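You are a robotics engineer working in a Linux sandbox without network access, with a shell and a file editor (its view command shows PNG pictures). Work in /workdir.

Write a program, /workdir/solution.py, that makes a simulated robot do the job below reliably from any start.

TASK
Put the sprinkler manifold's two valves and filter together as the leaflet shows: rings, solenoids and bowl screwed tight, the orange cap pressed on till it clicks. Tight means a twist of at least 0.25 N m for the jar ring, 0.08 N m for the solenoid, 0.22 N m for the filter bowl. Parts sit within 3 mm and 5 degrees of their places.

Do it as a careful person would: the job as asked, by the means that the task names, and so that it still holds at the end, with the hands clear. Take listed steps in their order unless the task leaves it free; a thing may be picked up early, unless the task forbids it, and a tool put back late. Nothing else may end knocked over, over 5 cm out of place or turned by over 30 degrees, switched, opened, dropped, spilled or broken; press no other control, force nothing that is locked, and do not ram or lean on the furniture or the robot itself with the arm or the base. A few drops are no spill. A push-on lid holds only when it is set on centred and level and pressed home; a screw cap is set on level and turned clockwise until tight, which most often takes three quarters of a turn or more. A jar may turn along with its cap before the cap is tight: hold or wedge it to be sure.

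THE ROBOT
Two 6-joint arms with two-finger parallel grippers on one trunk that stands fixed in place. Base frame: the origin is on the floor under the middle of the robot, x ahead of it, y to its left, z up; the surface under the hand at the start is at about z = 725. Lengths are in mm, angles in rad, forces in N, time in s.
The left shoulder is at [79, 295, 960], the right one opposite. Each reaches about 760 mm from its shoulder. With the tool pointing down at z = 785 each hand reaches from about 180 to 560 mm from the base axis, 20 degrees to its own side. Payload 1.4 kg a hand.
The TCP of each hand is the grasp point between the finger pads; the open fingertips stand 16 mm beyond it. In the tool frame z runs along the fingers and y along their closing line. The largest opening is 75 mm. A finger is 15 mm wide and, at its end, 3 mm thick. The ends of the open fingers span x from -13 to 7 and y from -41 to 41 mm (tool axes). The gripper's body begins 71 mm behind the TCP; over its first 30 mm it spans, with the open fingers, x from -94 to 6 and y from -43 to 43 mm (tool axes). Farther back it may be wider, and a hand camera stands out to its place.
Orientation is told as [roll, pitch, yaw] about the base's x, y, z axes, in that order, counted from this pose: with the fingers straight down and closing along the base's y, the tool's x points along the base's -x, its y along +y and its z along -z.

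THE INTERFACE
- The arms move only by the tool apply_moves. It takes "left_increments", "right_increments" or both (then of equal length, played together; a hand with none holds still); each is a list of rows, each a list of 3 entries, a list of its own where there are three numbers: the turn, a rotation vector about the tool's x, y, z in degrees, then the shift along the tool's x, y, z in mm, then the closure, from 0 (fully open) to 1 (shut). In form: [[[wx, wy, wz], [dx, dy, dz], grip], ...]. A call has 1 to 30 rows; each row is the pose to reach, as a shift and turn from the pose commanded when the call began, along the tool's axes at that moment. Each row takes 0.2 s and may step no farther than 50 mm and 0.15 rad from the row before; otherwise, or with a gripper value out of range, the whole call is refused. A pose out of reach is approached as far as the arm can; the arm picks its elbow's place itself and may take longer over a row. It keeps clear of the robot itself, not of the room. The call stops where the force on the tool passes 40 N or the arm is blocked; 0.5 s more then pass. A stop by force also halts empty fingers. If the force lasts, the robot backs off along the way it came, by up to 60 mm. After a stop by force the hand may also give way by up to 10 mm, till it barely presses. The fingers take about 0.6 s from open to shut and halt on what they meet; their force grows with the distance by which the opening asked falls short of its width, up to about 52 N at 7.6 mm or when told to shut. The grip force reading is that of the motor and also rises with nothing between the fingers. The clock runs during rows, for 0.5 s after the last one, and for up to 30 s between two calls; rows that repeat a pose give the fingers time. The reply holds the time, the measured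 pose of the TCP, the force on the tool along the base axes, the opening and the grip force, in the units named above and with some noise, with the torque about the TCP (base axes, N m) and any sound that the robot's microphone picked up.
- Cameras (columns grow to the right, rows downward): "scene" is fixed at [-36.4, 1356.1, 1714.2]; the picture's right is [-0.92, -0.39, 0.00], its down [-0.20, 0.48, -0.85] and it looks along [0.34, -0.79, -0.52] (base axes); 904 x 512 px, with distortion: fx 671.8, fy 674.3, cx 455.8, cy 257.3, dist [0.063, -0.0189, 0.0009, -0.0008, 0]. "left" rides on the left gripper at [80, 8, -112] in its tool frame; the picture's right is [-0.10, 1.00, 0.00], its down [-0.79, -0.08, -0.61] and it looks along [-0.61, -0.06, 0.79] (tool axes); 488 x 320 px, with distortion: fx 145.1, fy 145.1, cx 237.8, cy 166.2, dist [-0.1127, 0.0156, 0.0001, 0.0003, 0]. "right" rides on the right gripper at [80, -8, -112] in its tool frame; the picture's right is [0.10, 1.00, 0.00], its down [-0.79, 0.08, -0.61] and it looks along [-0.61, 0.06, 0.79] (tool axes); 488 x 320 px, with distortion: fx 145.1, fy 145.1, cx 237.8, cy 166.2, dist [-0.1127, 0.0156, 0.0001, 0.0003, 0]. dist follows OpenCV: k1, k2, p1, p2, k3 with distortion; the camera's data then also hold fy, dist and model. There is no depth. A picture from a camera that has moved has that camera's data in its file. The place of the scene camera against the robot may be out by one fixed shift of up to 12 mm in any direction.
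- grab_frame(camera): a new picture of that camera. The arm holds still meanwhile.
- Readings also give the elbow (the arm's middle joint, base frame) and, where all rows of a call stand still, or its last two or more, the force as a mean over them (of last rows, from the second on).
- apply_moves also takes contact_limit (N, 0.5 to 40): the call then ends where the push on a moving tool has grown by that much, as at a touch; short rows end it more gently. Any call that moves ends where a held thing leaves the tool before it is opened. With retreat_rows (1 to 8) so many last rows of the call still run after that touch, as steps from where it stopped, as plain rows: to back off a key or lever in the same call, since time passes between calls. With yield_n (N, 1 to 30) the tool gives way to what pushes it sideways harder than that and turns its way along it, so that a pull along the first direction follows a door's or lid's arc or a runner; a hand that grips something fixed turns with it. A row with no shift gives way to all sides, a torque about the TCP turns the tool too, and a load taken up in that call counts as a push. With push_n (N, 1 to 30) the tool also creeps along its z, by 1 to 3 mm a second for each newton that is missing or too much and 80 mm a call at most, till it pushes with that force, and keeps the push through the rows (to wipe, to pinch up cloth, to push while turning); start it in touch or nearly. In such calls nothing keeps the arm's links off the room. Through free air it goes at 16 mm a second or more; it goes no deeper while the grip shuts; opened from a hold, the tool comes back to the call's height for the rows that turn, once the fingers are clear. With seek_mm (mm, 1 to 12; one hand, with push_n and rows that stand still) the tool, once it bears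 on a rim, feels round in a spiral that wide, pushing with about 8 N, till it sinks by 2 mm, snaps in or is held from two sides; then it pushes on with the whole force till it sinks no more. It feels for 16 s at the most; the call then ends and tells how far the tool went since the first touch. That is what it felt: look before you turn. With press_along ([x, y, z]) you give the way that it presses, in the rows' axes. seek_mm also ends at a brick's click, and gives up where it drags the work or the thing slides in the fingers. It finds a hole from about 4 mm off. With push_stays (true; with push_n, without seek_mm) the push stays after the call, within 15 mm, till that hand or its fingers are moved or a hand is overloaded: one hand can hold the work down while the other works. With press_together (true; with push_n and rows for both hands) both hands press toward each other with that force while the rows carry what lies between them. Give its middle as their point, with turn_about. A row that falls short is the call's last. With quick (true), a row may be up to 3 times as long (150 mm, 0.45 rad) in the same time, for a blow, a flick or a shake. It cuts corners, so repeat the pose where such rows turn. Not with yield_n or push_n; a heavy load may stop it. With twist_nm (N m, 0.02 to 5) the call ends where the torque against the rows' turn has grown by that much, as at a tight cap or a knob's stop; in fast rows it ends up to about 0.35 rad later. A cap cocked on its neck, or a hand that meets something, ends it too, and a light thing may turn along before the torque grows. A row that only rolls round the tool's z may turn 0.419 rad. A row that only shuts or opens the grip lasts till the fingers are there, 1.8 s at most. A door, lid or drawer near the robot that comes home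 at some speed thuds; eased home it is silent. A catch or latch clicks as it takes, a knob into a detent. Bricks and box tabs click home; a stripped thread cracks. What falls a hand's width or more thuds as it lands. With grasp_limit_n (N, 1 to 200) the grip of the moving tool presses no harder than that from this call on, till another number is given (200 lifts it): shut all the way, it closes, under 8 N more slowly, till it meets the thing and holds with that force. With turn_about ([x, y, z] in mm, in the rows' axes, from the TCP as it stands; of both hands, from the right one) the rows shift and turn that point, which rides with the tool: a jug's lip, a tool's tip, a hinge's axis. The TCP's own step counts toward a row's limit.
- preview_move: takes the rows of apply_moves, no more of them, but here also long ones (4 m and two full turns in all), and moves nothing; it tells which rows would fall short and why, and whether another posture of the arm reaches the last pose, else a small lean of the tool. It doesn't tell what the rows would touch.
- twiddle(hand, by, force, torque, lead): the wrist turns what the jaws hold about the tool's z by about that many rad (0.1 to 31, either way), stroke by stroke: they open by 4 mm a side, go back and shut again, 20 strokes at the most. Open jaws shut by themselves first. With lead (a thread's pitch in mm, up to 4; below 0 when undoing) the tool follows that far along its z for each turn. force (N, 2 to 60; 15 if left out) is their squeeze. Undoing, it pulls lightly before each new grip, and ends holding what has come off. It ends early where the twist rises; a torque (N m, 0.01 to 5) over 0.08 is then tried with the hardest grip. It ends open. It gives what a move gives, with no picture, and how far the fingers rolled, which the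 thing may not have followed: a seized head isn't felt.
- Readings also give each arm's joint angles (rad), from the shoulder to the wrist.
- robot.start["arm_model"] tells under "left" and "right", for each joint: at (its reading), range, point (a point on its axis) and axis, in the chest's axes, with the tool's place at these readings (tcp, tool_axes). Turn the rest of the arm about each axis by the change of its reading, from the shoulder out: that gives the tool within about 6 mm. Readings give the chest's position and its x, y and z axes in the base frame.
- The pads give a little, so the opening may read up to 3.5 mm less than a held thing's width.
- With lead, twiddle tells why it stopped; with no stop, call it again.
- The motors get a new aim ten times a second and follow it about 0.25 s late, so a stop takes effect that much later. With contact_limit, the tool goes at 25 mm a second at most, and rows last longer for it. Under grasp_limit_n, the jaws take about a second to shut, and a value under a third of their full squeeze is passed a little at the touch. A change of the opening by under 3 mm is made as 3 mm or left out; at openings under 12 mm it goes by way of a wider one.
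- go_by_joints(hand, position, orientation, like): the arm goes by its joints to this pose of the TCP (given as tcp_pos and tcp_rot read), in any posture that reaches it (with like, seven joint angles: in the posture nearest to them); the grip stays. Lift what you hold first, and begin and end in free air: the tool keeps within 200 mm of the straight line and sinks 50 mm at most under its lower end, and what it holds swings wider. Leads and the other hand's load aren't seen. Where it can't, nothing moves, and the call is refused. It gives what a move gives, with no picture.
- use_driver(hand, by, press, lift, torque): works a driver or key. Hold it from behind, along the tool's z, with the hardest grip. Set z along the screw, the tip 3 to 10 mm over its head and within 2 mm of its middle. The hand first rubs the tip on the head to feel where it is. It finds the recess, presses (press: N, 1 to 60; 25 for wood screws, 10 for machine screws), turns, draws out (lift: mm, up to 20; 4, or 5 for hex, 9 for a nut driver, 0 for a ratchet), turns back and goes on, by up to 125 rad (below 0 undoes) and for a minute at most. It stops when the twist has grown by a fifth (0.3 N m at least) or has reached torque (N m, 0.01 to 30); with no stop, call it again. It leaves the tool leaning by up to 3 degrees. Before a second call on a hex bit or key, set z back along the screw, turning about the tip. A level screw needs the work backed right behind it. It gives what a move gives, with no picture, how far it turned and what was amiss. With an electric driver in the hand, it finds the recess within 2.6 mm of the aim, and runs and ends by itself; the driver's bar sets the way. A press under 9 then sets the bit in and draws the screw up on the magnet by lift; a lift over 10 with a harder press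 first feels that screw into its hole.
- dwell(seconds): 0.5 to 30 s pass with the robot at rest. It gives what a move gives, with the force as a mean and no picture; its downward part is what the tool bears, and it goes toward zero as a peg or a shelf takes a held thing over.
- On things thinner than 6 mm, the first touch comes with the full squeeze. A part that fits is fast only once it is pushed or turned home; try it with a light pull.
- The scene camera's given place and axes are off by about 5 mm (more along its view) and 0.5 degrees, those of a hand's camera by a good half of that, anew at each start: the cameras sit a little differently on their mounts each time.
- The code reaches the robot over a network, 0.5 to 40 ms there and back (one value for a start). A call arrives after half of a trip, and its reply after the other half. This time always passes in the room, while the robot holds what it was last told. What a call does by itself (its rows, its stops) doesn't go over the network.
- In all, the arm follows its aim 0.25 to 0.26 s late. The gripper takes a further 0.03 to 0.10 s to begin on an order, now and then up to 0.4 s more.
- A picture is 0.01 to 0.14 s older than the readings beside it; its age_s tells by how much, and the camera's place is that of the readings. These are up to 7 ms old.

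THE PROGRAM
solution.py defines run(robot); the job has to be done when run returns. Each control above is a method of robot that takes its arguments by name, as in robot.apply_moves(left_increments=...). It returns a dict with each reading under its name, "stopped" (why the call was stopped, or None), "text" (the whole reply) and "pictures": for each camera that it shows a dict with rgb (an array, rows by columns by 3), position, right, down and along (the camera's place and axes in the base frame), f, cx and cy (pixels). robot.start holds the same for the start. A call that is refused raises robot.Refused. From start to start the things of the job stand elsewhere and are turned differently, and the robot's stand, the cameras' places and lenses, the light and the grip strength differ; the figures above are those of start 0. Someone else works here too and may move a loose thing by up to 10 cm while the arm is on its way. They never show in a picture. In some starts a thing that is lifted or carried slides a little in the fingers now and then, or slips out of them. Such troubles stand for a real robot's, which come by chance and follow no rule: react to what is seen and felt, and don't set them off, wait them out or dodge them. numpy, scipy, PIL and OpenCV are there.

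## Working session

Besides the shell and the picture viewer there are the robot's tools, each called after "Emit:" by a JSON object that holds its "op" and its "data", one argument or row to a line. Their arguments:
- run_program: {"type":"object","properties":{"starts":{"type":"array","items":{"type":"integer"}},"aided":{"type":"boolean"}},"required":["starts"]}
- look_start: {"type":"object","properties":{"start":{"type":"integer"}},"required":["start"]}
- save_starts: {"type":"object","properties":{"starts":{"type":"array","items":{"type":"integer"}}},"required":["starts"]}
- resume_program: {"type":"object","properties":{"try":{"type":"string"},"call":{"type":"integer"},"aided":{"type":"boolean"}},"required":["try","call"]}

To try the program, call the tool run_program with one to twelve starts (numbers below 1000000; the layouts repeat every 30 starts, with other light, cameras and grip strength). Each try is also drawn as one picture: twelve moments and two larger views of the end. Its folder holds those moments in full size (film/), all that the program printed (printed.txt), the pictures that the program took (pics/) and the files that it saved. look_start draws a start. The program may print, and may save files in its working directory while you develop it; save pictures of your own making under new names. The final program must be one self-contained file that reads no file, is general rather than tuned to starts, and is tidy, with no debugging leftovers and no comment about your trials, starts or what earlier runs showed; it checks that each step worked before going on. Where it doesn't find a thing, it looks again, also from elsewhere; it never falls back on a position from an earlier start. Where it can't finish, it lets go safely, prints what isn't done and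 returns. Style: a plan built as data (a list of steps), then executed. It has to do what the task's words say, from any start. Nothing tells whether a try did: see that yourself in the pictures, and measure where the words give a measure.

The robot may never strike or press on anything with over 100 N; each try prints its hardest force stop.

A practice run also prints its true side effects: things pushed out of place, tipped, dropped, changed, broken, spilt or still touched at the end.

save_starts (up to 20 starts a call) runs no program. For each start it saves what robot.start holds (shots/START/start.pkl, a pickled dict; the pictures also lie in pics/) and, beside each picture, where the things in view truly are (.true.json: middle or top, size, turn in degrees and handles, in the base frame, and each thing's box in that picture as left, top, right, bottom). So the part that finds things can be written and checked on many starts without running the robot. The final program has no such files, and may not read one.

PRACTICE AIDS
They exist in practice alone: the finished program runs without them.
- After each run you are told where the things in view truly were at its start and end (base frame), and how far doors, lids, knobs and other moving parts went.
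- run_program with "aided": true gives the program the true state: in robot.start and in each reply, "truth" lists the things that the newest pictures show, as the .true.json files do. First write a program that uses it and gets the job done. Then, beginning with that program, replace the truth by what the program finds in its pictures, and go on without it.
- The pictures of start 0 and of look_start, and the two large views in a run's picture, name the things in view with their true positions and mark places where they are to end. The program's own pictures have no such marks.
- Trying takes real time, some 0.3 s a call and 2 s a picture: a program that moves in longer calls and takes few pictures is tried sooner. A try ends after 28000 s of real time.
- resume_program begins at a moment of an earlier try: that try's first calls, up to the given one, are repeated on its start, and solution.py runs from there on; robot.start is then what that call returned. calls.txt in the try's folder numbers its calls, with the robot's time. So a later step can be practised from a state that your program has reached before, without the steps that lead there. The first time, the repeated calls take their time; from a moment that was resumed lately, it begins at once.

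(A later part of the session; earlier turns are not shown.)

```bash
cd /workdir; cat src/i_skills.py src/g_finding.py
```

```text
# ---------------------------------------------------------------- taking and setting down

def refit(bench, part, views, doubt, centre=None, reaches=(5, 3)):
    """Fit a part's pose to pictures; tell the share of its outline that was found."""
    centre = part.middle if centre is None else centre
    motion, _, share = fit_bodies(views, [part.body], bench.all_but(part), centre, doubt, reaches)
    note("refit", part.kind.name, len(views), untwist(motion, part.middle) * ([57] * 3 + [1] * 3), share)  #dbg
    part.pose = motion @ part.pose
    return share


def tool_for(target, hold, near):
    """The tool's pose that brings a held part to the target, rolled to be most like another."""
    m = target[:3, :3].T @ near[:3, :3] @ hold[:3, :3]
    return target @ frame(turn(Z, np.arctan2(m[1, 0] - m[0, 1], m[0, 0] + m[1, 1]))) @ inverse(hold)


def home_in(arm, tool, point, away, across, height=1., bias=np.zeros(6), tries=4):
    """Come to a pose from one side, again and again, till what the joints' friction leaves of
    the way is made up for. The miss is judged at a point; the correction is returned."""
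    for attempt in range(tries):
        aim = twist(bias, point) @ tool
        if attempt:
            arrived = arm.through([moved(aim, k * away + s * tool[:3, 1])
                                   for k, s in ((.7, 0), (1, 2), (1, 0), (.65, 0), (.3, 0), (0, 0), (0, 0))])
        else:
            arrived = arm.straight(aim, 7)
        if not arrived:
            raise Trouble("the hand was stopped")
        miss = untwist(tool @ inverse(arm.pose), point)
        note("miss", miss * ([57] * 3 + [1] * 3))  #dbg
        if norm(miss[3:]) > 11:
            raise Trouble("the hand is held back")
        if norm(miss[3:5]) < across and abs(miss[5]) < height or attempt == tries - 1:
            return bias + np.r_[np.zeros(5), miss[5]] / 2
        bias = np.clip(bias + np.clip(miss, -3, 3) * (.8 if attempt < 1 else .55), -8, 8)


def clear_of(bench, arm, tool, openings, wanted, way=None):
    """The nearest pose on the fingers' straight way out of a pose at which they have room."""
    backs = moved(tool, np.arange(25, 106, 10)[:, None] * (way_out(tool) if way is None else way))
    angles, obstacles = arm.angles_for(backs), bench.obstacles()
    room = np.min([bench.room(arm, angles, obstacles, opening) for opening in openings], 0)
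    return backs[np.where(slack(angles) > .02, np.minimum(room, wanted), -np.inf).argmax()]


def come_near(bench, arm, tool, opening):
    bench.park(bench.other(arm))
    arm.set_opening(opening)
    bench.travel(arm, clear_of(bench, arm, tool, [opening], 11))


def withdraw(bench, arm):
    arm.straight(clear_of(bench, arm, arm.aim, (0, 25, 50, FULL_OPENING), 7), 8)


def held_at(kind, tool, pose, grip):
    """A part's pose in the tool's frame once the fingers have brought it into their middle."""
    hold = inverse(tool) @ pose @ shift(*kind.shape.middle)
    if abs(hold[1, 2]) > .7:
        return inverse(grip)
    axis = unit(hold[:3, 2] * [1, 0, 1])
    place = hold[:3, 3] * [1, 0, 1] + inverse(grip)[:3, 3] * Y
    return frame(np.stack([np.cross(Y, axis), Y, axis], 1), place) @ shift(*-kind.shape.middle)


def reach_for(bench, part, leg):
    """Bring the open fingers round a part, if it is still there; the grip is returned."""
    grip = inverse(part.pose) @ leg.take
    come_near(bench, leg.arm, leg.take, open_width(leg.radius))
    view = bench.look(leg.arm)
    here, *others = Finder(bench, part.kind, [Evidence(view, bench, (part,))], (part,)).around(part.pose)
    found(bench, part, here, [view], "reach", others)  #dbg
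    best = max([here] + [o for o in others if o.likely and o.worth > 3 * here.worth], key=lambda find: find.worth)
    offset, cosine = Part(part.kind, best.pose).middle - part.middle, best.pose[:3, 2] @ part.axis
    if best.quality + best.share < 0 or norm(offset) > 12 or (abs(cosine) if part.kind.reversible else cosine) < .9:
        raise Missed(f"the {part.kind.name} has moved")
    line = unit(part.middle - view.eye)
    offset -= line * (offset @ line)
    if norm(offset) > 2.5:
        # Where the pictures disagree, the one from this hand tells best where the fingers must go.
        part.pose = moved(part.pose, offset)
        refit(bench, part, [view], spread(.3 * DEG, (1, 1, 1 + norm(offset) / 2), along(line)[:3, :3]))
    else:
        refit(bench, part, part.views + [view], spread(.3 * DEG, (1, 1, .3)))
    tool, part.views = part.pose @ grip, []
    home_in(leg.arm, tool, tool[:3, 3], 6 * way_out(tool), 1.3, .9, tries=3)
    return grip


def take(bench, part, leg):
    arm, kind = leg.arm, part.kind
    grip = reach_for(bench, part, leg)
    arm.squeeze(kind.squeeze)
    note("shut", arm["opening"], 2 * leg.radius, arm["gripper_force"])  #dbg
    if not max(2 * leg.radius - 5, 1) < arm["opening"] < 2 * leg.radius + 2:
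        raise Missed(f"the fingers missed the {kind.name}")
    arm.part, arm.width, arm.hold = part, arm["opening"], held_at(kind, arm.pose, part.pose, grip)
    arm.holds, part.seated = [arm.hold], False
    if not arm.straight(moved(arm.aim, 22 * Z), 6):
        raise Trouble(f"the {kind.name} does not come away")


def unseat(bench, part):
    """On its stand a soft ring's wall cannot be got at. It is pinched across and worked up and
    sideways, twisting to and fro, so that it comes to lie askew."""
    part.pose = frame(EYE, part.middle - part.kind.shape.middle)
    _, leg = Stance(bench, Grips(pinches(part.kind)), part.pose, bench.obstacles(part)).best(3)
    if leg is None:
        raise Trouble(f"no way to take the {part.kind.name}")
    arm, share = leg.arm, np.arange(1, 71) / 70
    reach_for(bench, part, leg)
    arm.squeeze(7, 2 * leg.radius - 8)
    aside = arm.aim[:3, 1] * bench.random.choice((-1, 1))
    turns = np.outer(np.arccos(np.cos(14 * np.pi * share)) / np.pi, -20 * DEG * Z)
    tools = twist(np.c_[turns, np.outer(share, 14 * Z) + np.outer(share ** 2, 10 * aside)], part.middle) @ arm.aim
    for stroke in np.split(tools, 7):
        arm.through(stroke)
    arm.set_opening(open_width(leg.radius))
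    withdraw(bench, arm)


def check_hold(bench, arm, views, doubtful=False):
    """Measure the held part. It is taken to sit as it was gripped, unless the pictures are clearly
    better met if it has slid between the pads or, where in doubt, swung about the closing line."""
    part, tool, others = arm.part, arm.pose, bench.all_but(arm.part)
    slips = [(0, 0, 0, 4 * np.cos(a), 0, 4 * np.sin(a)) for a in np.arange(6) * 60 * DEG]
    slips += [(0, swing * DEG, 0, 0, 0, 0) for swing in (-12, 0, 12) if doubtful]
    guesses = [(hold, .5, .5, 0) for hold in arm.holds]
    guesses += [(hold, 3 if doubtful else 1.5, 2, 3 if doubtful else 6) for hold in twist(np.array(slips), 8 * Z) @ arm.holds[0]]
    fits = []
    for hold, swing, slide, margin in guesses:
        doubt = spread(np.array([.5, swing, .5]) * DEG, (slide, .6, slide), tool[:3, :3])
        motion = fit_bodies(views, [(part.kind.shape, tool @ hold)], others, carry(tool, 8 * Z), doubt, (4 + bool(margin), 3))[0]
        pose = motion @ tool @ hold
        fits.append((outline_met(views, (part.kind.shape, pose), others) - margin, margin, pose))
    _, slid, part.pose = max(fits, key=lambda fit: fit[0])
    arm.hold = inverse(tool) @ part.pose
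    arm.holds[1:] = [arm.hold] if slid else arm.holds[1:]
    note("hold", np.array([f[0] for f in fits]).round(), "SLID" if slid else "", untwist(arm.hold @ inverse(arm.holds[0]), 8 * Z)[[1, 3, 4, 5]] * [57, 1, 1, 1])  #dbg
    mark(bench, part, views)  #dbg


def watch(bench, arm, point):
    """Bring the other hand's camera to where it sees a point from the side."""
    watcher = bench.other(arm)
    own = unit((point - (arm.pose @ arm.mount)[:3, 3]) * [1, 1, 0])
    choices = []
    for cost, tool in islice(bench.viewpoints(watcher, point, 160, 35 * DEG, -30 * DEG * watcher.side), 30):
        sight = unit((point - (tool @ watcher.mount)[:3, 3]) * [1, 1, 0])
        choices.append((cost + 3 * (sight @ own) ** 2, tool))
    if not choices:
        return []
    bench.travel(watcher, min(choices, key=lambda choice: choice[0])[1])
    return [watcher]


def let_go(arm):
    """Take the strain off the arm and open the fingers."""
    part, arm.part = arm.part, None
    part.pose = arm.pose @ arm.hold
    arm.through([arm.pose])
    arm.set_opening(open_width(arm["opening"] / 2 + 1 + part.kind.soft))


def set_down(bench, leg):
    arm, part = leg.arm, leg.arm.part
    bench.travel(arm, moved(tool_for(leg.target, arm.hold, leg.put), 20 * Z))
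    check_hold(bench, arm, [bench.look(arm)])
    arm.straight(moved(tool_for(leg.target, arm.hold, leg.put), -3.5 * Z), 5)
    let_go(arm)
    part.pose = frame(leg.target[:3, :3], np.r_[part.pose[:2, 3], leg.target[2, 3]])
    withdraw(bench, arm)
# ---------------------------------------------------------------- finding parts

TONES = np.array([[1 / 3, .707, .408], [1 / 3, 0, -.816], [1 / 3, -.707, .408]], np.float32)
TINT = np.float32([-.1, .16, -.02])         # what the wood's glow does to the tones of a flank
SEARCHED = ((-340, 235), (-385, 370))       # in the board's frame


def tones(colours):
    """Brightness and two axes of hue; light and shade change only the first."""
    return np.log(np.maximum(colours, 0).astype(np.float32) + 12) @ TONES


def bell(offsets, sigma):
    return np.exp((offsets / np.float32(sigma)) ** 2 @ np.float32([-.5] * 3))


def blurred(image, width):
    return cv2.GaussianBlur(image, None, width)


class Evidence:
    """What a picture shows beyond the bare bench."""

    def __init__(self, view, bench, sought):
        self.view, self.seen = view, tones(view.image)
        self.rays = view.rays(view.pixels(2))
        depth, colours, owners = (self.image(a) for a in cast(
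            placed(bench.board, TABLE) + bench.fixture(*sought), view.eye, self.rays))
        self.depth, self.weight = np.minimum(depth, 1e4), np.isfinite(colours[..., 0]).astype(np.float32)
        seen, bare = cv2.resize(self.seen, None, None, .5, .5, cv2.INTER_AREA), tones(np.nan_to_num(colours))
        # The table's and the board's own tones follow the picture, with its blotches and soft shadows.
        close = (depth < 500) & (self.weight > 0)
        for owner in (0, 1):
            area = (owners == owner)[..., None].astype(np.float32)
            if (close & (owners == owner)).any():
                bare += area * np.median((seen - bare)[close & (owners == owner)], 0)
            for width, sigma in ((10, (.35, .04, .035)), (5, (.2, .035, .03)), (2.5, (.1, .03, .025))):
                alike = area * bell(seen - bare, sigma)[..., None]
                bare += area * blurred(alike * (seen - bare), width) / (blurred(alike, width)[..., None] + .03)
        bare, built = blurred(self.enlarged(bare), .7), cv2.dilate(np.float32(owners > 1), np.ones((3, 3)))
        steep = np.hypot(*np.gradient(bare, axis=(0, 1))) * 1.2
        sigma = steep + np.float32([.07, .03, .025]) + self.enlarged(built)[..., None] * np.float32([.25, .04, .03])
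        offsets = self.seen - bare
        self.bare = (bell(offsets, sigma) + .02 * bell(offsets + np.float32(.2 * X), sigma * np.float32([3, 1.5, 1.5]))) / sigma.prod(-1)
        even = np.exp(-(cv2.dilate(norm(steep), np.ones((5, 5))) / .05) ** 2)
        self.mirrored = .3 * even * bell(offsets + np.float32(.3 * X), (.17, .07, .05))
        self.weight *= 1 - .5 * built
        self.cover(view.hands + bench.scenery(*sought)[1:] + placed(bench.board, SURROUNDINGS))

    def image(self, values):
        return values.reshape(*self.view.size // 2, *values.shape[1:]).swapaxes(0, 1).astype(np.float32)

    def enlarged(self, image):
        return cv2.resize(image.astype(np.float32), tuple(self.view.size))

    def cover(self, bodies):
        """Known things hide what is behind them, and their own pixels tell nothing more."""
        depth = cv2.erode(self.image(cast(bodies, self.view.eye, self.rays)[0]), np.ones((3, 3)))
        self.weight[depth < self.depth + 10] = 0
        self.depth = np.minimum(self.depth, depth)

    def maps(self, colours):
        """How much each pixel speaks for each colour, from -1 to 1; the last map is for their absence."""
        maps = []
        for colour in colours:
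            mirror = np.isnan(colour[0])
            tone = tones(np.array(STEEL if mirror else colour) * .85)
            vivid = norm(tone[1:])
            hue = turn(X, np.arctan2(tone[2], tone[1])).astype(np.float32)
            offsets, sigma = self.seen - tone * np.float32([1, .88, .88]), (.3, .05 + .22 * vivid, .04 + .05 * vivid)
            odds = (500 * bell(offsets @ hue, sigma) + 250 * bell((offsets - TINT) @ hue, sigma) + 3) / (self.bare + 8)
            odds = odds + .6 * np.array_equal(colour, MESH)     # it can hardly be told from wood
            maps.append(np.log(odds + mirror * (12 + 2000 * self.mirrored) / (self.bare + 8) ** .6))
        best = np.maximum(np.max(maps, 0), 0)
        maps = np.tanh(np.float32(maps + [-best]) / 3) - np.float32([.12 * np.minimum(best - m, best) for m in maps] + [0 * best])
        return maps * self.enlarged(self.weight)


class Sprites:
    """Evenly spread points of a shape's visible surface, for each angle between its axis and the
    line of sight. Every third point lies just outside the outline."""
    STEP = 10 * DEG

    def __init__(self, shape):
        self.colours = np.array(list({str(colour): colour for colour in shape.colours}.values()))
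        size, rows = shape.radius + 7, []
        plane = (np.arange(6000)[:, None] * [.754878, .56984] % 1 * 2 - 1) * size
        for camera in turn(Y, np.arange(19) * self.STEP):
            eye, rays = 250 * camera[:, 2], unit(np.insert(plane, 2, -250, 1) @ camera.T)
            depth, colours, _ = shape.cast(eye + shape.middle, rays)
            hit = np.isfinite(depth)
            halo = abs(KDTree(plane[hit]).query(plane)[0] - 5) < 2
            some = np.c_[np.flatnonzero(hit)[:128].reshape(-1, 2), np.flatnonzero(halo)[:64]].ravel()
            paints = norm(np.nan_to_num(colours[some, None]) - np.nan_to_num(self.colours)).argmin(1)
            rows.append((eye + rays[some] * np.where(hit, depth, 250)[some, None],
                         np.where(hit[some], paints, len(self.colours)), hit.mean() * 4 * size ** 2))
        self.points, paints, self.areas = (np.array(column) for column in zip(*rows))
        # A polished flank mirrors the floor when it stands and the lamps when it lies.
        self.paints = np.array([np.where(np.isnan(np.r_[self.colours[:, 0], 0])[paints], 0, paints), paints])

    @staticmethod
    @cache
    def of(kind):
        return Sprites(kind.shape)


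@dataclass
class Find:
    kind: Kind
    pose: np.ndarray
    area: float             # of it that the pictures show
    quality: float          # the mean evidence of the colours there
    share: float            # of the outline that meets an edge
    ease: float             # how readily a part would stay in that pose

    @property
    def worth(self):
        return self.area * (self.quality + .12) * self.share ** 2 * self.ease

    @property
    def likely(self):
        return self.quality > min(.07, .6 - self.share) and self.share > self.kind.outline


class Finder:
    """Looks for one kind of part in some pictures."""

    def __init__(self, bench, kind, pictures, sought=()):
        self.bench, self.kind, self.sprites, self.others = bench, kind, Sprites.of(kind), bench.all_but(*sought)
        self.levels = level_poses(kind)
        self.maps = [(picture, picture.maps(self.sprites.colours)) for picture in pictures]

    def middle(self, pose):
        return carry(pose, self.kind.shape.middle)

    def nearest(self, point):
        """The pictures that show a point best, with their maps."""
        def distance(picture):
            pixel, far = picture.view.project(point), norm(point - picture.view.eye)
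            free = picture.view.shows(pixel) and picture.view.sample(pixel / 2, picture.depth) > far - 30
            return far + 1e3 * (not free)
        return sorted(self.maps, key=lambda pair: distance(pair[0]))[:5]

    def weigh(self, maps, poses, count):
        """The evidence for each pose, and the area that it comes from."""
        middles, axes = poses[:, :3] @ np.r_[self.kind.shape.middle, 1], poses[:, :3, 2]
        upright, total, area = (abs(axes[:, 2]) > .8).astype(int), 0, 0
        for picture, stack in maps:
            view = picture.view
            sight = unit(view.eye - middles)
            k = np.round(angle_between(sight, axes) / Sprites.STEP).astype(int)
            aside = unit(np.cross(axes, sight))
            points = middles[:, None] + self.sprites.points[k, :count] @ np.stack([np.cross(aside, axes), aside, axes], 1)
            pixels = view.project(points)
            halved = pixels / 2 - .25
            shown = view.shows(pixels) & (view.sample(halved, picture.depth) > norm(points - view.eye) - 6)
            pixels[..., 1] += self.sprites.paints[upright, k, :count] * stack.shape[1]
            size = 1.5 * self.sprites.areas[k] * (200 / norm(view.eye - middles)) ** 2
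            total = total + size * (shown * view.sample(pixels, stack.reshape(-1, stack.shape[2]))).mean(1)
            area = area + size / 1.5 * (shown * view.sample(halved, picture.weight)).mean(1)
        return total, area

    def spots(self, count):
        """The places on the floor above which the pictures agree most on the part's colours."""
        cell = np.clip(self.kind.radius / 2, 2.5, 6)
        xs, ys = (np.arange(*span, cell) for span in SEARCHED)
        floor = self.bench.on_floor(carry(self.bench.board, np.stack(grid(xs, ys, [0]), 1)))
        top = self.bench.on_top(floor)
        floor = np.where(top[:, 2:] > floor[:, 2:] + 15, top, floor)
        points = floor + np.linspace(3, max(self.kind.length - 1, 11), 4)[:, None, None] * Z
        total, weight = np.zeros(points.shape[:2]), np.full(points.shape[:2], .3)
        for picture, stack in self.maps:
            view = picture.view
            far = norm(points - view.eye)
            near = far < 480
            pixels = view.project(points[near])
            counts = view.shows(pixels) * (view.sample(pixels / 2, picture.depth) > far[near] - 6) * (200 / far[near]) ** 2
            total[near] += counts * view.sample(pixels, stack[:-1].max(0))
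            weight[near] += counts
        worth = (np.maximum(total / weight, 0) ** 2).sum(0).reshape(len(xs), -1)
        worth = (blurred(worth, .6 * self.kind.radius / cell) - .7 * blurred(worth, 2 * self.kind.radius / cell)).ravel()
        for _ in range(count):
            spot = floor[worth.argmax()]
            worth[norm((floor - spot)[:, :2]) < .8 * self.kind.shape.radius] = -np.inf
            yield spot

    def refine(self, maps, pose, doubt):
        middle = self.middle(pose)
        x, _ = search(lambda xs: self.weigh(maps, twist(xs, middle) @ pose, 75)[0], np.zeros(6), doubt, 6, 96,
                      self.bench.random)
        return twist(x, middle) @ pose

    def ease(self, pose):
        """1 on the level floor, less if it leans on something or on nothing, 0 inside something."""
        points = carry(pose, part_balls(self.kind)[:, :3])
        floors = self.bench.on_floor(points)[:, 2]
        tilt, height = angle_between(pose[:3, 2], Z), pose[2, 3] - floors[0]
        if np.ptp(floors) < 1 and any(abs(angle_between(rest[:3, 2], Z) - tilt) < 2 * DEG and abs(rest[2, 3] - height) < 1
                                      for rest in self.levels):
            return 1
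        room = gaps(self.others, points, 1)
        leans = np.ptp(floors) > 1 or (room[points[:, 2] > floors + 4.5] < 2.5).any()
        return 0 if room.min() < -4 else (.85 if leans else .55) * np.exp(-(min(room.min(), 0) / 3) ** 2)

    def judge(self, pose, doubt=None):
        """Lay a pose on the pictures' edges and weigh it. A pose that comes with its doubt is an expected one."""
        maps, ease, expected = self.nearest(self.middle(pose)), 1.1, doubt is not None
        if not expected:
            ease = self.ease(pose)
            doubt = spread((1e-4, 1e-4, 3 * DEG), (1.5, 1.5, .2)) if ease == 1 else spread(3 * DEG, 1.5)
        motion, _, share = fit_bodies([picture.view for picture, _ in maps], [(self.kind.shape, pose)], self.others,
                                      self.middle(pose), doubt, (3, 2) if len(maps) > 2 else (5, 3))
        poses = np.array([motion @ pose, turned_over(self.kind, motion @ pose)])
        scores, areas = self.weigh(maps, poses, 192)
        if self.kind.reversible:
            k = poses[:, 2, 2].argmax()
        else:
            # Where the outline is the same either way up, the colours have to tell.
            k = 0 if expected or any(radius < self.kind.radius for radius, *_ in self.kind.shape.drums) else scores.argmax()
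        return Find(self.kind, poses[k], areas[k], scores[k] / (areas[k] + .2 * self.sprites.areas.mean()), share, ease)

    def judge_best(self, maps, poses):
        scores, areas = self.weigh(maps, np.array(poses), 192)
        scores *= [self.ease(pose) > 0 for pose in poses]
        return [self.judge(pose) for pose, score, area in zip(poses, scores, areas)
                if score > max(.7 * scores.max(), .06 * area)]

    def rests(self, spot):
        """The ways to rest near a spot, with their scores."""
        kind, steps = self.kind, np.linspace(-.8, .8, 9) * self.kind.shape.radius
        rests = self.levels[:2] + [frame(turn(Z, heading)) @ pose for pose in self.levels[2:] for heading in ROLLS[::3]]
        places = self.bench.on_floor(spot + np.stack(grid(steps, steps, [0]), 1))
        raised = self.bench.on_top(places)
        places = np.vstack([places, raised[raised[:, 2] > places[:, 2] + 1]])
        poses = moved(np.array(rests)[:, None], places).reshape(-1, 4, 4)
        return poses, self.weigh(self.nearest(spot + kind.shape.middle), poses, 30)[0]

    def best_of(self, poses, scores):
        """The finds that can be made of some rough poses, lying level or leaning on something."""
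        kind, maps, guesses = self.kind, self.nearest(self.middle(poses[scores.argmax()])), []
        slide = spread(0, (1 - Z) * kind.shape.radius / 6)
        for _ in range(4):
            pose = poses[scores.argmax()]
            cosines = poses[:, :3, 2] @ pose[:3, 2]
            scores = np.where((abs(cosines) if kind.reversible else cosines) > .77, -np.inf, scores)
            pose = self.refine(maps, pose, spread((0, 0, 12 * DEG), 0) + slide)
            guesses += [pose, self.refine(maps, pose, spread(12 * DEG, (2.5, 2.5, 4)) + slide)]
        return self.judge_best(maps, guesses)

    def around(self, pose):
        """The finds at and near a pose."""
        maps = self.nearest(self.middle(pose))
        strays = [self.refine(maps, pose, spread(turns * DEG, shifts)) for turns, shifts in ((5, 2), (12, 4), (25, 6))]
        return [self.judge(pose)] + self.judge_best(maps, strays) + self.best_of(*self.rests(self.middle(pose)))

    def anywhere(self, count):
        """The finds at the likeliest places."""
        places, finds = [], []
        for poses, scores in sorted(map(self.rests, self.spots(36)), key=lambda pair: -pair[1].max()):
            place = self.middle(poses[scores.argmax()])
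            if len(places) < count and scores.max() > 0 and all(norm(place - p) > 1.5 * self.kind.radius for p in places):
                places.append(place)
                finds += self.best_of(poses, scores)
        return finds


def take_stock(bench, views, kinds, refuted=()):
    """List the parts that are missing and that the pictures show, but not at places where they were sought in vain."""
    pictures = [Evidence(view, bench, ()) for view in views]
    for kind in kinds:
        finds = Finder(bench, kind, pictures).anywhere(bench.missing(kind) + 4) if bench.missing(kind) else []
        for find in sorted(finds, key=lambda find: -find.worth):
            part = Part(kind, find.pose)
            taken = [p.middle for p in (*bench.parts, *refuted) if p.kind is kind]
            if find.likely and bench.missing(kind) and all(norm(part.middle - p) > 1.5 * kind.radius for p in taken):
                bench.parts.append(part)
                found(bench, part, find, views, "stock")  #dbg
                for picture in pictures:
                    picture.cover([part.body])


def search_bench(bench, refuted=()):
    """Survey the bench and list all loose parts anew."""
    views = bench.survey()
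    bench.parts, bench.surveyed = [part for part in bench.parts if part.port], True
    take_stock(bench, views, KINDS, refuted)
```

```bash
cd /workdir; cat src/e_arm.py src/c_model.py
```

```text
# ---------------------------------------------------------------- the arms

SIDES = {"left": 1, "right": -1}
FINGERS_DOWN = np.diag([-1., 1, -1])
# Each joint: where it sits on the link before, its axis and its angle at a reading of zero.
LINKS = [((0, 0, 0), Z, 0), ((20, 0, 0), Y, 0), ((0, 0, 264), Y, -np.pi / 2),
         ((245, 0, 60), Y, -np.pi / 2), ((0, 0, -74), X, 0), ((0, 0, 0), Z, 0)]
FLANGE = frame(FINGERS_DOWN, (-44, 0, -166.3))
MASSES = [(1, (0, 0, 132), 1.4), (2, (120, 0, 50), 1.), (3, (20, 0, -50), .45),
          (4, (0, 0, -30), .4), (5, (-5, 0, -80), .7)]
LOWEST = np.array([-2.5, -1.535, .55, -1.535, -1.535, -2.059])
HIGHEST = np.array([2.5, 2.059, 3.054, 1.535, 1.535, 2.059])
STIFFNESS = np.array([500, 350, 500, 25, 12, 30])      # N m/rad
FULL_OPENING = 75
# A finger along the tool's z: (z, its edge toward -x, its thickness). Its other edge is at x = 6.5.
FINGER = np.array([(-58, -75, 22.6), (-48, -65, 22.6), (-32, -48.5, 15.1), (-12, -30, 6.5),
                   (2, -16.5, 3.9), (16, -6, 2)])
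# The fingers' and the motor's outline as the hand's camera sees it: (x, y from the pad, z).
FINGER_OUTLINE = [[(-52.7, 2.5, -36.2), (-34.1, 1.2, -16.2), (-17.8, -.1, .8), (-5.3, -.4, 12.8)],
                  [(7, 1.8, 13.3), (6.9, 3.9, 1.8), (6.7, 6.5, -12.2), (6.5, 15.1, -32.2),
                   (6.5, 22.6, -50.2), (7.9, 22.6, -62.2)]]
MOTOR_OUTLINE = [(-43.4, 28.9, -97.2), (-39.9, 27.9, -132.2)]
FINGER_SHAPES = [Box((-75, 7), (0, 24 * s), (-60, 15), BLACK, slopes=[((-.72, 0, .69), 15.5), ((0, .95 * s, .3), 7)])
                 for s in (1, -1)]
PALM = [(Box((-94, 8), (-48, 48), (-90, -58), BLACK), frame()),
        (Lathe([(0, -270, BLACK), (31, -270), (31, -84), (0, -84)]), shift(-44)),
        (Box((0, 106), (-24, 24), (-160, -118), BLACK), frame())]

# Balls (x, y, z, radius) at the hand's corners, and the front top edge (x, z) of the trunk's crossbar from a shoulder.
HAND_CORNERS = np.array([(x, y, z, 29) for x, y, z in product((-86, -2), (-40, 40), (-76, -95))]
                        + [(x, y, z, 0) for x, y, z in product((76, 100), (-18, 18), (-110, -134))]
                        + [(0, 39, 15, 11), (0, -39, 15, 11), (-44, 0, -166, 31)])
CROSSBAR = (102, -96)


def link_frames(angles, shoulder):
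    """The frames of the six links and of the tool."""
    frames = [shoulder]
    for i, (place, axis, zero) in enumerate(LINKS):
        frames.append(frames[-1] @ frame(turn(axis, angles[..., i] + zero), place))
    return frames[1:] + [frames[-1] @ FLANGE]


def joint_angles(tool, shoulder):
    """The angles that put the tool at a pose; NaN out of reach."""
    wrist = inverse(shoulder) @ tool @ inverse(FLANGE)
    x, y, z = np.moveaxis(wrist[..., :3, 3], -1, 0)
    swing = np.arctan2(y, x)
    rest = turn(Z, -swing) @ wrist[..., :3, :3]
    pitch = np.arctan2(rest[..., 0, 2], rest[..., 2, 2])
    out, up = np.hypot(x, y) - 20 + 74 * np.sin(pitch), z + 74 * np.cos(pitch)
    upper, lower = 264, np.hypot(245, 60)
    cosine = (out ** 2 + up ** 2 - upper ** 2 - lower ** 2) / (2 * upper * lower)
    bend = np.where(abs(cosine) < 1, np.arccos(np.clip(cosine, -1, 1)), np.nan)
    lift = np.arctan2(out, up) - np.arctan2(lower * np.sin(bend), upper + lower * cosine)
    elbow = bend + np.arctan2(60, 245)
    return np.stack([swing, lift, elbow, (pitch - lift - elbow + 2 * np.pi) % (2 * np.pi) - np.pi,
                     np.arcsin(np.clip(-rest[..., 1, 2], -1, 1)),
                     np.arctan2(rest[..., 1, 0], rest[..., 1, 1])], -1)


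def gravity_torques(angles):
    frames = link_frames(np.nan_to_num(angles), frame())
    torques = np.zeros(np.shape(angles))
    for link, place, mass in MASSES:
        centre = (frames[link] @ np.r_[place, 1])[..., :3]
        for j in range(1, link + 1):
            lever, axis = centre - frames[j][..., :3, 3], frames[j][..., :3, :3] @ LINKS[j][1]
            torques[..., j] += 9.81e-3 * mass * (lever[..., 0] * axis[..., 1] - lever[..., 1] * axis[..., 0])
    return torques


def slack(angles):
    """The least distance of the joints from their limits and, at 200 mm to the rad, of the hand
    from the trunk; -1 out of reach."""
    beyond = carry(link_frames(angles, frame())[-1], HAND_CORNERS[:, :3])[..., ::2] - CROSSBAR
    room = norm(np.maximum(beyond, 0)) + np.minimum(beyond.max(-1), 0) - HAND_CORNERS[:, 3]
    return np.nan_to_num(np.concatenate([angles - LOWEST, HIGHEST - angles, room / 200], -1).min(-1), nan=-1)


def tool_pose(place, heading=0., tilt=0.):
    """The fingers point down, then are tilted up toward the heading."""
    return frame(turn(Z, heading) @ turn(Y, -np.asarray(tilt)) @ FINGERS_DOWN, place)


def finger_balls(opening):
    """Balls (x, y, z, radius) that stand for the two fingers."""
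    balls = []
    for z in (14.8, 10, 4, -3, -11, -20, -30, -41, -52):
        edge, thick = (np.interp(z, FINGER[:, 0], FINGER[:, i]) for i in (1, 2))
        radius = min(thick / 2, 4)
        count = int((6.5 - edge) / (radius + 5)) + 2
        for x, y in product(np.linspace(edge + radius, 6.5 - radius, count), {radius, thick - radius}):
            balls += [(x, s * (opening / 2 + y), z, radius) for s in (1, -1)]
    return np.array(balls)


def hand_balls(opening):
    """Balls for the fingers, the palm, the motor, the camera and its bracket."""
    palm = np.stack(grid(np.linspace(-86, -2, 7), np.linspace(-40, 40, 6), (-76, -95), [9]), 1)
    motor = np.stack(grid([-44], [0], (-115, -140, -166), [36]), 1)
    camera = np.stack(grid((76, 88, 100), (-18, -6, 6, 18), (-110, -122, -134), [6]), 1)
    bracket = np.stack(grid((0, 20, 40, 60), [0], [-135], [17]), 1)
    return np.vstack([finger_balls(opening), palm, motor, camera, bracket])


class Calibration:
    """Where a hand's camera truly is, given the joints' readings: a Kalman filter over the errors
    of the shoulder's place, of the joints' zeros, their sag and their play, and of the camera's seat."""
    BASE, ZERO, SAG, PLAY, SEAT = (slice(i, i + 6) for i in range(0, 30, 6))

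    def __init__(self, shoulder, mount):
        self.shoulder, self.mount = shoulder, mount
        self.sigma = np.r_[[.8 * DEG] * 3, 18, 18, 5, [1.7 * DEG] * 6, np.array([.01, .3, .3, .6, .6, .6]) * DEG,
                           np.array([.07, .08, .1, .2, .2, .15]) * DEG, [.4 * DEG] * 3, 2, 2, 3.5]
        self.state, self.covariance = np.zeros(30), np.diag(self.sigma ** 2)

    def ends(self, state):
        return self.shoulder @ twist(state[..., self.BASE]), twist(state[..., self.SEAT]) @ self.mount

    def bent(self, angles, state):
        angles = angles + state[..., self.ZERO] + state[..., self.PLAY]
        return angles + state[..., self.SAG] * gravity_torques(angles)

    def camera(self, angles, state=None):
        state = self.state if state is None else state
        shoulder, seat = self.ends(state)
        return link_frames(self.bent(angles, state), shoulder)[-1] @ seat

    def angles(self, camera):
        """The readings at which the camera is at a pose."""
        shoulder, seat = self.ends(self.state)
        true = joint_angles(camera @ inverse(seat), shoulder)
        return true - self.state[self.ZERO] - self.state[self.PLAY] - self.state[self.SAG] * gravity_torques(true)

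    def travel(self, change):
        """What was known of the joints' play fades as they move."""
        kept = np.ones(30)
        kept[self.PLAY] = np.exp(-abs(change) / .05 - norm(change) / .5)
        self.state *= kept
        self.covariance = self.covariance * np.outer(kept, kept) + np.diag((1 - kept ** 2) * self.sigma ** 2)

    def loosen(self, play):
        """The board may have slid on the table."""
        self.covariance[self.BASE, self.BASE] += spread((0, 0, play / 600), (play, play, 0))

    def slopes(self, angles):
        """How the camera twists about its own place with each error."""
        here, steps = self.camera(angles), self.sigma * 1e-3
        there = self.camera(angles, self.state + np.diag(steps))
        return np.c_[rotvec(there[:, :3, :3] @ here[:3, :3].T), there[:, :3, 3] - here[:3, 3]].T / steps

    def doubt(self, angles):
        slopes = self.slopes(angles)
        return slopes @ self.covariance @ slopes.T

    def learn(self, angles, camera, noise):
        before = self.state
        for _ in range(3):
            here, slopes = self.camera(angles), self.slopes(angles)
            gain = self.covariance @ slopes.T @ np.linalg.inv(slopes @ self.covariance @ slopes.T + noise)
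            miss = untwist(camera @ inverse(here), here[:3, 3]) + slopes @ (self.state - before)
            self.state = before + gain @ miss
        covariance = self.covariance - gain @ slopes @ self.covariance
        self.covariance = (covariance + covariance.T) / 2


class Arm:
    """One arm, moved in true poses of its tool."""

    def __init__(self, robot, hand):
        self.robot, self.hand, self.side = robot, hand, SIDES[hand]
        self.shoulder = shift(*np.add(robot.start["chest position"], (60, 300 * self.side, 0)))
        self.reply = robot.start
        self.command = self.reading
        self.readings = joint_angles(self.reading, self.shoulder)
        self.mount = inverse(self.reading) @ View(robot.start["pictures"][hand]).pose
        self.calibration = Calibration(self.shoulder, self.mount)
        self.closure, self.adrift = 0., True
        self.part = self.width = None   # what is held, and the opening with which
        self.hold = None                # the held part's pose in the tool's frame
        self.holds = []                 # the same as it was gripped and as it was last seen to have slid
        self.mishaps = []               # joint readings at which the present step has gone wrong

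    def __getitem__(self, name):
        return self.reply[f"{self.hand}_{name}"]

    @property
    def reading(self):
        return frame(Rotation.from_euler("xyz", self["tcp_rot"]).as_matrix() @ FINGERS_DOWN, self["tcp_pos"])

    @property
    def pose(self):
        return self.tool_at(self.readings)

    @property
    def aim(self):
        return self.tool_at(joint_angles(self.command, self.shoulder))

    def tool_at(self, angles):
        return self.calibration.camera(angles) @ inverse(self.mount)

    def angles_for(self, tool):
        return self.calibration.angles(tool @ self.mount)

    def dislike(self, angles):
        """A cost for coming back to where things have gone wrong."""
        return sum(2 * np.exp(-(norm(np.nan_to_num(angles) - mishap) / .4) ** 2) for mishap in self.mishaps)

    def bodies(self, tool):
        half = self["opening"] / 2
        return placed(tool, PALM + [(shape, shift(y=s * half)) for shape, s in zip(FINGER_SHAPES, (1, -1))])

    def link_balls(self, angles):
        """Centres of balls of about 40 mm radius along the arm, from the elbow to the wrist."""
        frames = link_frames(angles, self.shoulder)
        return np.concatenate([carry(frames[2], [(x, 0, 55) for x in range(0, 250, 49)]),
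                               carry(frames[3], [(20, 0, -40), (40, 0, -74)])], -2)

    def take_in(self, reply):
        self.reply = reply
        angles = joint_angles(self.reading, self.shoulder)
        self.calibration.travel(angles - self.readings)
        self.readings = angles

    def go_by_joints(self, command):
        """The only move that sets the commanded pose outright."""
        orientation = Rotation.from_matrix(command[:3, :3] @ FINGERS_DOWN).as_euler("xyz")
        self.take_in(self.robot.go_by_joints(hand=self.hand, position=command[:3, 3].tolist(),
                                             orientation=orientation.tolist()))
        self.command, self.adrift = command, False

    def play(self, commands, **options):
        """Run through poses as the robot reads them; tell whether the arm got to the end."""
        for first in range(0, len(commands), 30):
            steps = inverse(self.command) @ commands[first:first + 30]
            rows = [[(rotvec(s[:3, :3]) / DEG).tolist(), s[:3, 3].tolist(), self.closure] for s in steps]
            self.take_in(self.robot.apply_moves(**{self.hand + "_increments": rows}, **options))
            stopped = self.reply["stopped"] or ""
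            if "out of reach" in self.reply["text"] and not stopped:
                stopped, self.adrift = "out of reach", True
            stopped and "torque" not in stopped and note("stopped", self.hand, stopped[:90])  #dbg
            self.command = self.reading if stopped else commands[first + len(steps) - 1]
            if self.part and (self["opening"] < self.width / 3 or "left the tool" in stopped):
                part, self.part = self.part, None
                part.pose = self.pose @ self.hold
                raise Slipped(f"the {part.kind.name} slipped out of the fingers")
            if stopped:
                return False
        return True

    def check_reach(self, path):
        if np.isnan(path).any() or slack(path).min() < min(slack(self.readings), 0) - .03:
            raise Trouble("a move is out of reach")

    def follow(self, path, pace=30, **options):
        """Run along a list of joint readings, at most pace mm a row, starting and ending gently."""
        pace = np.repeat(np.broadcast_to(pace, len(path)), 12)
        self.check_reach(np.asarray(path))
        path = np.vstack([joint_angles(self.command, self.shoulder), path])
        share = np.linspace(0, len(path) - 1, len(pace) + 1)
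        path = np.stack([np.interp(share, np.arange(len(path)), a) for a in path.T], 1)
        poses = link_frames(path, self.shoulder)[-1]
        turns = norm(rotvec(poses[1:, :3, :3] @ np.swapaxes(poses[:-1, :3, :3], 1, 2)))
        rows = np.r_[0, np.cumsum(np.maximum(norm(np.diff(poses[:, :3, 3], axis=0)) / pace, turns / .11) + 1e-6)]
        speeds = np.ones(int(rows[-1]) + 2)
        speeds[[0, -1]] = .5
        marks = np.cumsum(speeds) / speeds.sum() * rows[-1]
        angles = np.stack([np.interp(marks, rows, a) for a in path.T], 1)
        return self.play(link_frames(angles, self.shoulder)[-1], **options)

    def through(self, tools, **options):
        """Run through true poses, one a row unless they are far apart."""
        angles = self.angles_for(np.asarray(tools))
        self.check_reach(angles)
        commands = [self.command]
        for command in link_frames(angles, self.shoulder)[-1]:
            step = untwist(command @ inverse(commands[-1]), commands[-1][:3, 3])
            commands.extend(between(commands[-1], command, int(max(norm(step[:3]) / .145, norm(step[3:]) / 40)) + 1))
        return self.play(np.array(commands[1:]), **options)

    def straight(self, tool, pace=10, **options):
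        start = self.aim
        count = int(norm(tool[:3, 3] - start[:3, 3]) / 10) + 2
        return self.follow(self.angles_for(between(start, tool, count)), pace, **options)

    def give(self, angles, point, force):
        """How far the soft joints give when the hand pushes on a point with a force."""
        frames = link_frames(angles, self.shoulder)
        torques = [f[:3, :3] @ link[1] @ np.cross(point - f[:3, 3], force) for f, link in zip(frames, LINKS)]
        return np.array(torques) / 1000 / STIFFNESS

    def set_opening(self, opening):
        self.closure = float(np.clip(1 - opening / FULL_OPENING, 0, 1))
        self.play(np.array([self.command]))

    def squeeze(self, force, down_to=0):
        self.closure = 1 - down_to / FULL_OPENING
        self.play(np.array([self.command] * 2), grasp_limit_n=force)

    def lag(self, point):
        """How far a point that rides with the hand is behind where it was sent."""
        return carry(self.aim @ inverse(self.pose), point) - point

    def find_fingers(self, views):
        """Measure the camera's place on the hand by the outline of the open fingers."""
        lines = [np.add(line, (0, FULL_OPENING / 2, 0)) for line in FINGER_OUTLINE] + [np.array(MOTOR_OUTLINE)]
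        share = np.linspace(.12, .88, 7)[:, None]
        sides = [(a * [1, s, 1], b * [1, s, 1])[::s] for line in lines for a, b in zip(line, line[1:]) for s in (1, -1)]
        points = np.vstack([a + share * (b - a) for a, b in sides])
        directions = np.repeat([unit(b - a) for a, b in sides], len(share), 0)
        colours = np.repeat([[(28, 28, 28)], [(110, 110, 100)]], len(points), 1).astype(float)
        motion = frame()
        for reach in (8, 5, 3):
            found = [Edges(v, carry(v.pose @ inverse(self.mount) @ motion, points),
                           directions @ (v.pose @ inverse(self.mount))[:3, :3].T,
                           np.full(len(points), 3.), reach, colours) for v in views]
            slopes = np.vstack([e.slopes(e.view.eye) @ np.kron(np.eye(2), e.view.pose[:3, :3]) for e in found])
            in_camera = inverse(self.mount) @ motion @ self.mount
            x, _, share_found = fit_edges(found, slopes, untwist(inverse(in_camera), np.zeros(3)),
                                          spread(.3 * DEG, 2.5) * len(views) ** -1, reach)
            motion = self.mount @ twist(x) @ in_camera @ inverse(self.mount)
        note("fingers", self.hand, untwist(motion, np.zeros(3)) * ([57] * 3 + [1] * 3), share_found)  #dbg
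        self.mount = inverse(motion) @ self.mount
# ---------------------------------------------------------------- the bench and the parts

WOOD, CLOTH, PLATE, CLEAT = (185, 150, 100), (105, 125, 102), (62, 66, 76), (160, 112, 68)
HOUSING, PIPE, LABEL, PEG = (42, 46, 42), (205, 203, 198), (175, 170, 160), (150, 112, 70)
RED, WHITE, GREY, GREEN = (165, 52, 42), (200, 200, 195), (105, 108, 112), (42, 100, 55)
BLACK, YELLOW, MESH, ORANGE = (36, 36, 36), (200, 165, 25), (120, 106, 76), (205, 95, 25)
BLUE, STEEL, HOLE, RUST = (40, 75, 145), (165, 165, 162), (14, 14, 14), (105, 42, 6)
SHADE, MIRROR = (50, 52, 55), (np.nan,) * 3

# The board's frame has its origin in the middle of its top; the manifold's frame is the same
# when it stands midway between its cleats.
BOARD_TOP, BOARD_HALF, BOARD_THICK = 737, (140, 325), 12
PORTS = {"middle valve": (40, 0), "right valve": (40, -86), "filter": (40, 86)}
PEGS = [(-92, 128, 4.7, 6.2), (-92, 80, 4.7, 6.2), (-92, -87.8, 4.1, 13.5),
        (-92, -149.8, 4.1, 13.5), (-8, -286.2, 9.1, 9)]
GASKET_STAND = (-8, -212, 8)


def board_bodies():
    (x, y), here = BOARD_HALF, frame()
    bodies = [(Box((-x, x), (-y, y), (-BOARD_THICK, 0), WOOD, (40, 90, 1)), here),
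              (Box((-23.8, -13), (-30, 30), (0, 5.8), CLEAT, (4, 14, 2)), here)]
    bodies += [(Box((15.3, 75.3), (123 * s, 133.8 * s), (0, 5.8), CLEAT, (14, 4, 2)), here)
               for s in (1, -1)]
    bodies += [(Lathe([(r, 0, PEG), (r, h), (0, h)], 12, 2), shift(x, y)) for x, y, r, h in PEGS]
    socket = Lathe([(8.3, 0, PEG), (8.3, 8.3), (4.1, 8.3, (50, 35, 20)), (4.1, 0), (0, 0)], 16, 2)
    stand = Lathe([(22.5, 0, PEG), (22.5, 8), (19.8, 8), (19.8, 12, CLEAT), (0, 12)], 24, 1)
    return bodies + [(socket, shift(-92, 22)), (socket, shift(-92, -26)),
                     (stand, shift(*GASKET_STAND[:2]))]


VALVE = Lathe([(24.8, 5, HOUSING), (24.8, 50), (21.4, 50), (21.4, 43), (15.4, 43, HOLE), (15.4, 30),
               (8.8, 30), (8.8, 34.8, (130, 130, 128)), (4.6, 34.8, HOLE), (0, 34.8)])
FILTER_HEAD = Lathe([(20.1, 5, HOUSING), (20.1, 33), (24.4, 33), (24.4, 37), (20.1, 37), (20.1, 50),
                     (13.1, 50, HOLE), (13.1, 20), (0, 20)])
MOUTHS = {name: (FILTER_HEAD if name == "filter" else VALVE, shift(*place)) for name, place in PORTS.items()}


def manifold_bodies():
    outlet = Lathe([(0, 0, HOUSING), (14, 0), (14, 11), (12.5, 11), (12.5, 75)], 24)
    pipe = [(0, -109, PIPE), (16, -109)]
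    for start in (-64.4, 21.6):
        pipe += [(16, start), (12.6, start), (12.6, start + 42.8), (16, start + 42.8)]
    pipe = Lathe(pipe + [(16, 107.7), (0, 107.7)], 20, 8)
    bodies = [(Box((-12, 102), (-122, 122), (0, 5), PLATE, (25, 50, 1)), frame()),
              (pipe, frame(turn(X, -90 * DEG), (86.3, 0, 21)))]
    for name, (x, y) in PORTS.items():
        bodies += [MOUTHS[name],
                   (outlet, frame(turn(Y, 90 * DEG), (-9.7, y, 21))),
                   (Box((-6.6, 2.2), (y - 35.2, y - 16.6), (5, 5.2), LABEL, (4, 6, 1)), frame())]
    return bodies


BOARD, MANIFOLD = board_bodies(), manifold_bodies()
TABLE = [(Box((-350, 330), (-600, 600), (-60, -BOARD_THICK), CLOTH), frame())]
# Room that is left to the leaflet behind the board and to the tray and the cloths beside it.
SURROUNDINGS = [(Box((0, 30), (-245, 260), (0, 320)), frame(turn(Y, 15 * DEG), (148, 0, -12))),
                (Box((-165, 135), (365, 650), (-12, 20)), frame()),
                (Box((-175, 100), (378, 650), (-12, 40)), frame()),
                (Box((-200, 300), (-650, -385), (-12, 20)), frame()),
                (Box((-136, 108), (-590, -372), (-12, 50)), frame())]


@dataclass(eq=False)
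class Kind:
    """A kind of part. Its frame has the origin at its foot and z along its axis."""
    name: str
    count: int
    shape: Lathe
    bands: tuple                # where it may be held: (radius, from z, to z)
    squeeze: float              # N
    reversible: bool = False    # both ends are alike
    soft: bool = False
    outline: float = .14        # the least share of its outline that shows as edges

    @property
    def length(self):
        return 2 * self.shape.middle[2]

    @property
    def radius(self):
        return self.shape.corners[:, 0].max()


DIAPHRAGM = Kind("diaphragm", 2, Lathe([
    (0, 0, WHITE), (9, 0), (9, 8, RED), (20.9, 8), (20.9, 11), (9.6, 11, WHITE), (9.6, 19.3),
    (4.55, 19.3), (4.55, 26), (0, 26)]), ((9.6, 11, 19.3),), 15)
SPRING = Kind("spring", 2, Lathe([
    (5.3, 0, STEEL), (6.8, 0), (6.8, 18), (5.3, 18), (5.3, 0)], 24), ((6.8, 0, 18),), 30, True)
BONNET = Kind("bonnet", 2, Lathe([
    (0, 20, SHADE), (13, 20), (13, 0, GREY), (20.9, 0), (20.9, 6), (16.3, 6), (16.3, 28.3),
    (12.4, 28.3), (12.4, 46), (8.2, 46, SHADE), (8.2, 37, HOLE), (0, 37)]),
    ((16.3, 6, 28.3), (12.4, 28.3, 46)), 30)
RING = Kind("jar ring", 2, Lathe([
    (25.3, 0, GREEN), (29.4, 0), (29.4, 17.5), (16.9, 17.5), (16.9, 15, (20, 45, 25)), (25.3, 15),
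    (25.3, 0)]), ((29.4, 0, 17.5),), 28)
PLUNGER = Kind("plunger", 2, Lathe([
    (0, 0, STEEL), (3, 0), (4, 1, MIRROR), (4, 29, STEEL), (3, 30), (0, 30)], 16),
    ((4, 1, 29),), 45, True, outline=.45)
SOLENOID = Kind("solenoid", 2, Lathe([
    (0, 6, HOLE), (4.4, 6), (4.4, 0, BLACK), (7.4, 0), (7.4, 8.5), (12.55, 8.5),
    (12.55, 20.4, YELLOW), (12.55, 37, BLACK), (12.55, 46), (0, 46)], 32), ((12.55, 8.5, 46),), 25)
GASKET = Kind("gasket", 1, Lathe([
    (20.5, 0, BLUE), (25.1, 0), (25.1, 3.8), (20.5, 3.8), (20.5, 0)]), (), 15, True, True)
SCREEN = Kind("filter screen", 1, Lathe([
    (9.9, 0, YELLOW), (12.65, 0), (12.65, 7), (12.3, 7, MESH), (12.3, 63, YELLOW), (12.65, 63),
    (12.65, 70), (9.9, 70, BLACK), (9.9, 0)], 32, 8), ((12.65, 0, 70),), 30, True, outline=.1)
BOWL = Kind("filter bowl", 1, Lathe([
    (0, 70, HOLE), (16, 70), (16, 15), (21, 15), (21, 0, BLACK), (24.1, 0), (24.1, 17.8), (18.9, 17.8),
    (18.9, 78), (15, 80), (7.5, 80), (7.5, 91), (0, 91)], 40, 8), ((18.9, 17.8, 78),), 40)
CAP = Kind("orange cap", 1, Lathe([
    (0, 12, RUST), (8, 12), (8, 0, ORANGE), (11.8, 0), (11.8, 15), (0, 15)], 32),
    ((11.8, 0, 15),), 35)
KINDS = [RING, DIAPHRAGM, CAP, GASKET, BONNET, BOWL, SOLENOID, SCREEN, SPRING, PLUNGER]     # the plainest first


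@dataclass(eq=False)
class Part:
    kind: Kind
    pose: np.ndarray
    port: str = None            # where it is fitted
    seated: bool = False        # it was felt to go into its place
    tight: bool = False
    views: list = field(default_factory=list)   # pictures of it where it lies now

    @property
    def body(self):
        return self.kind.shape, self.pose

    @property
    def middle(self):
        return carry(self.pose, self.kind.shape.middle)

    @property
    def axis(self):
        return self.pose[:3, 2]
```

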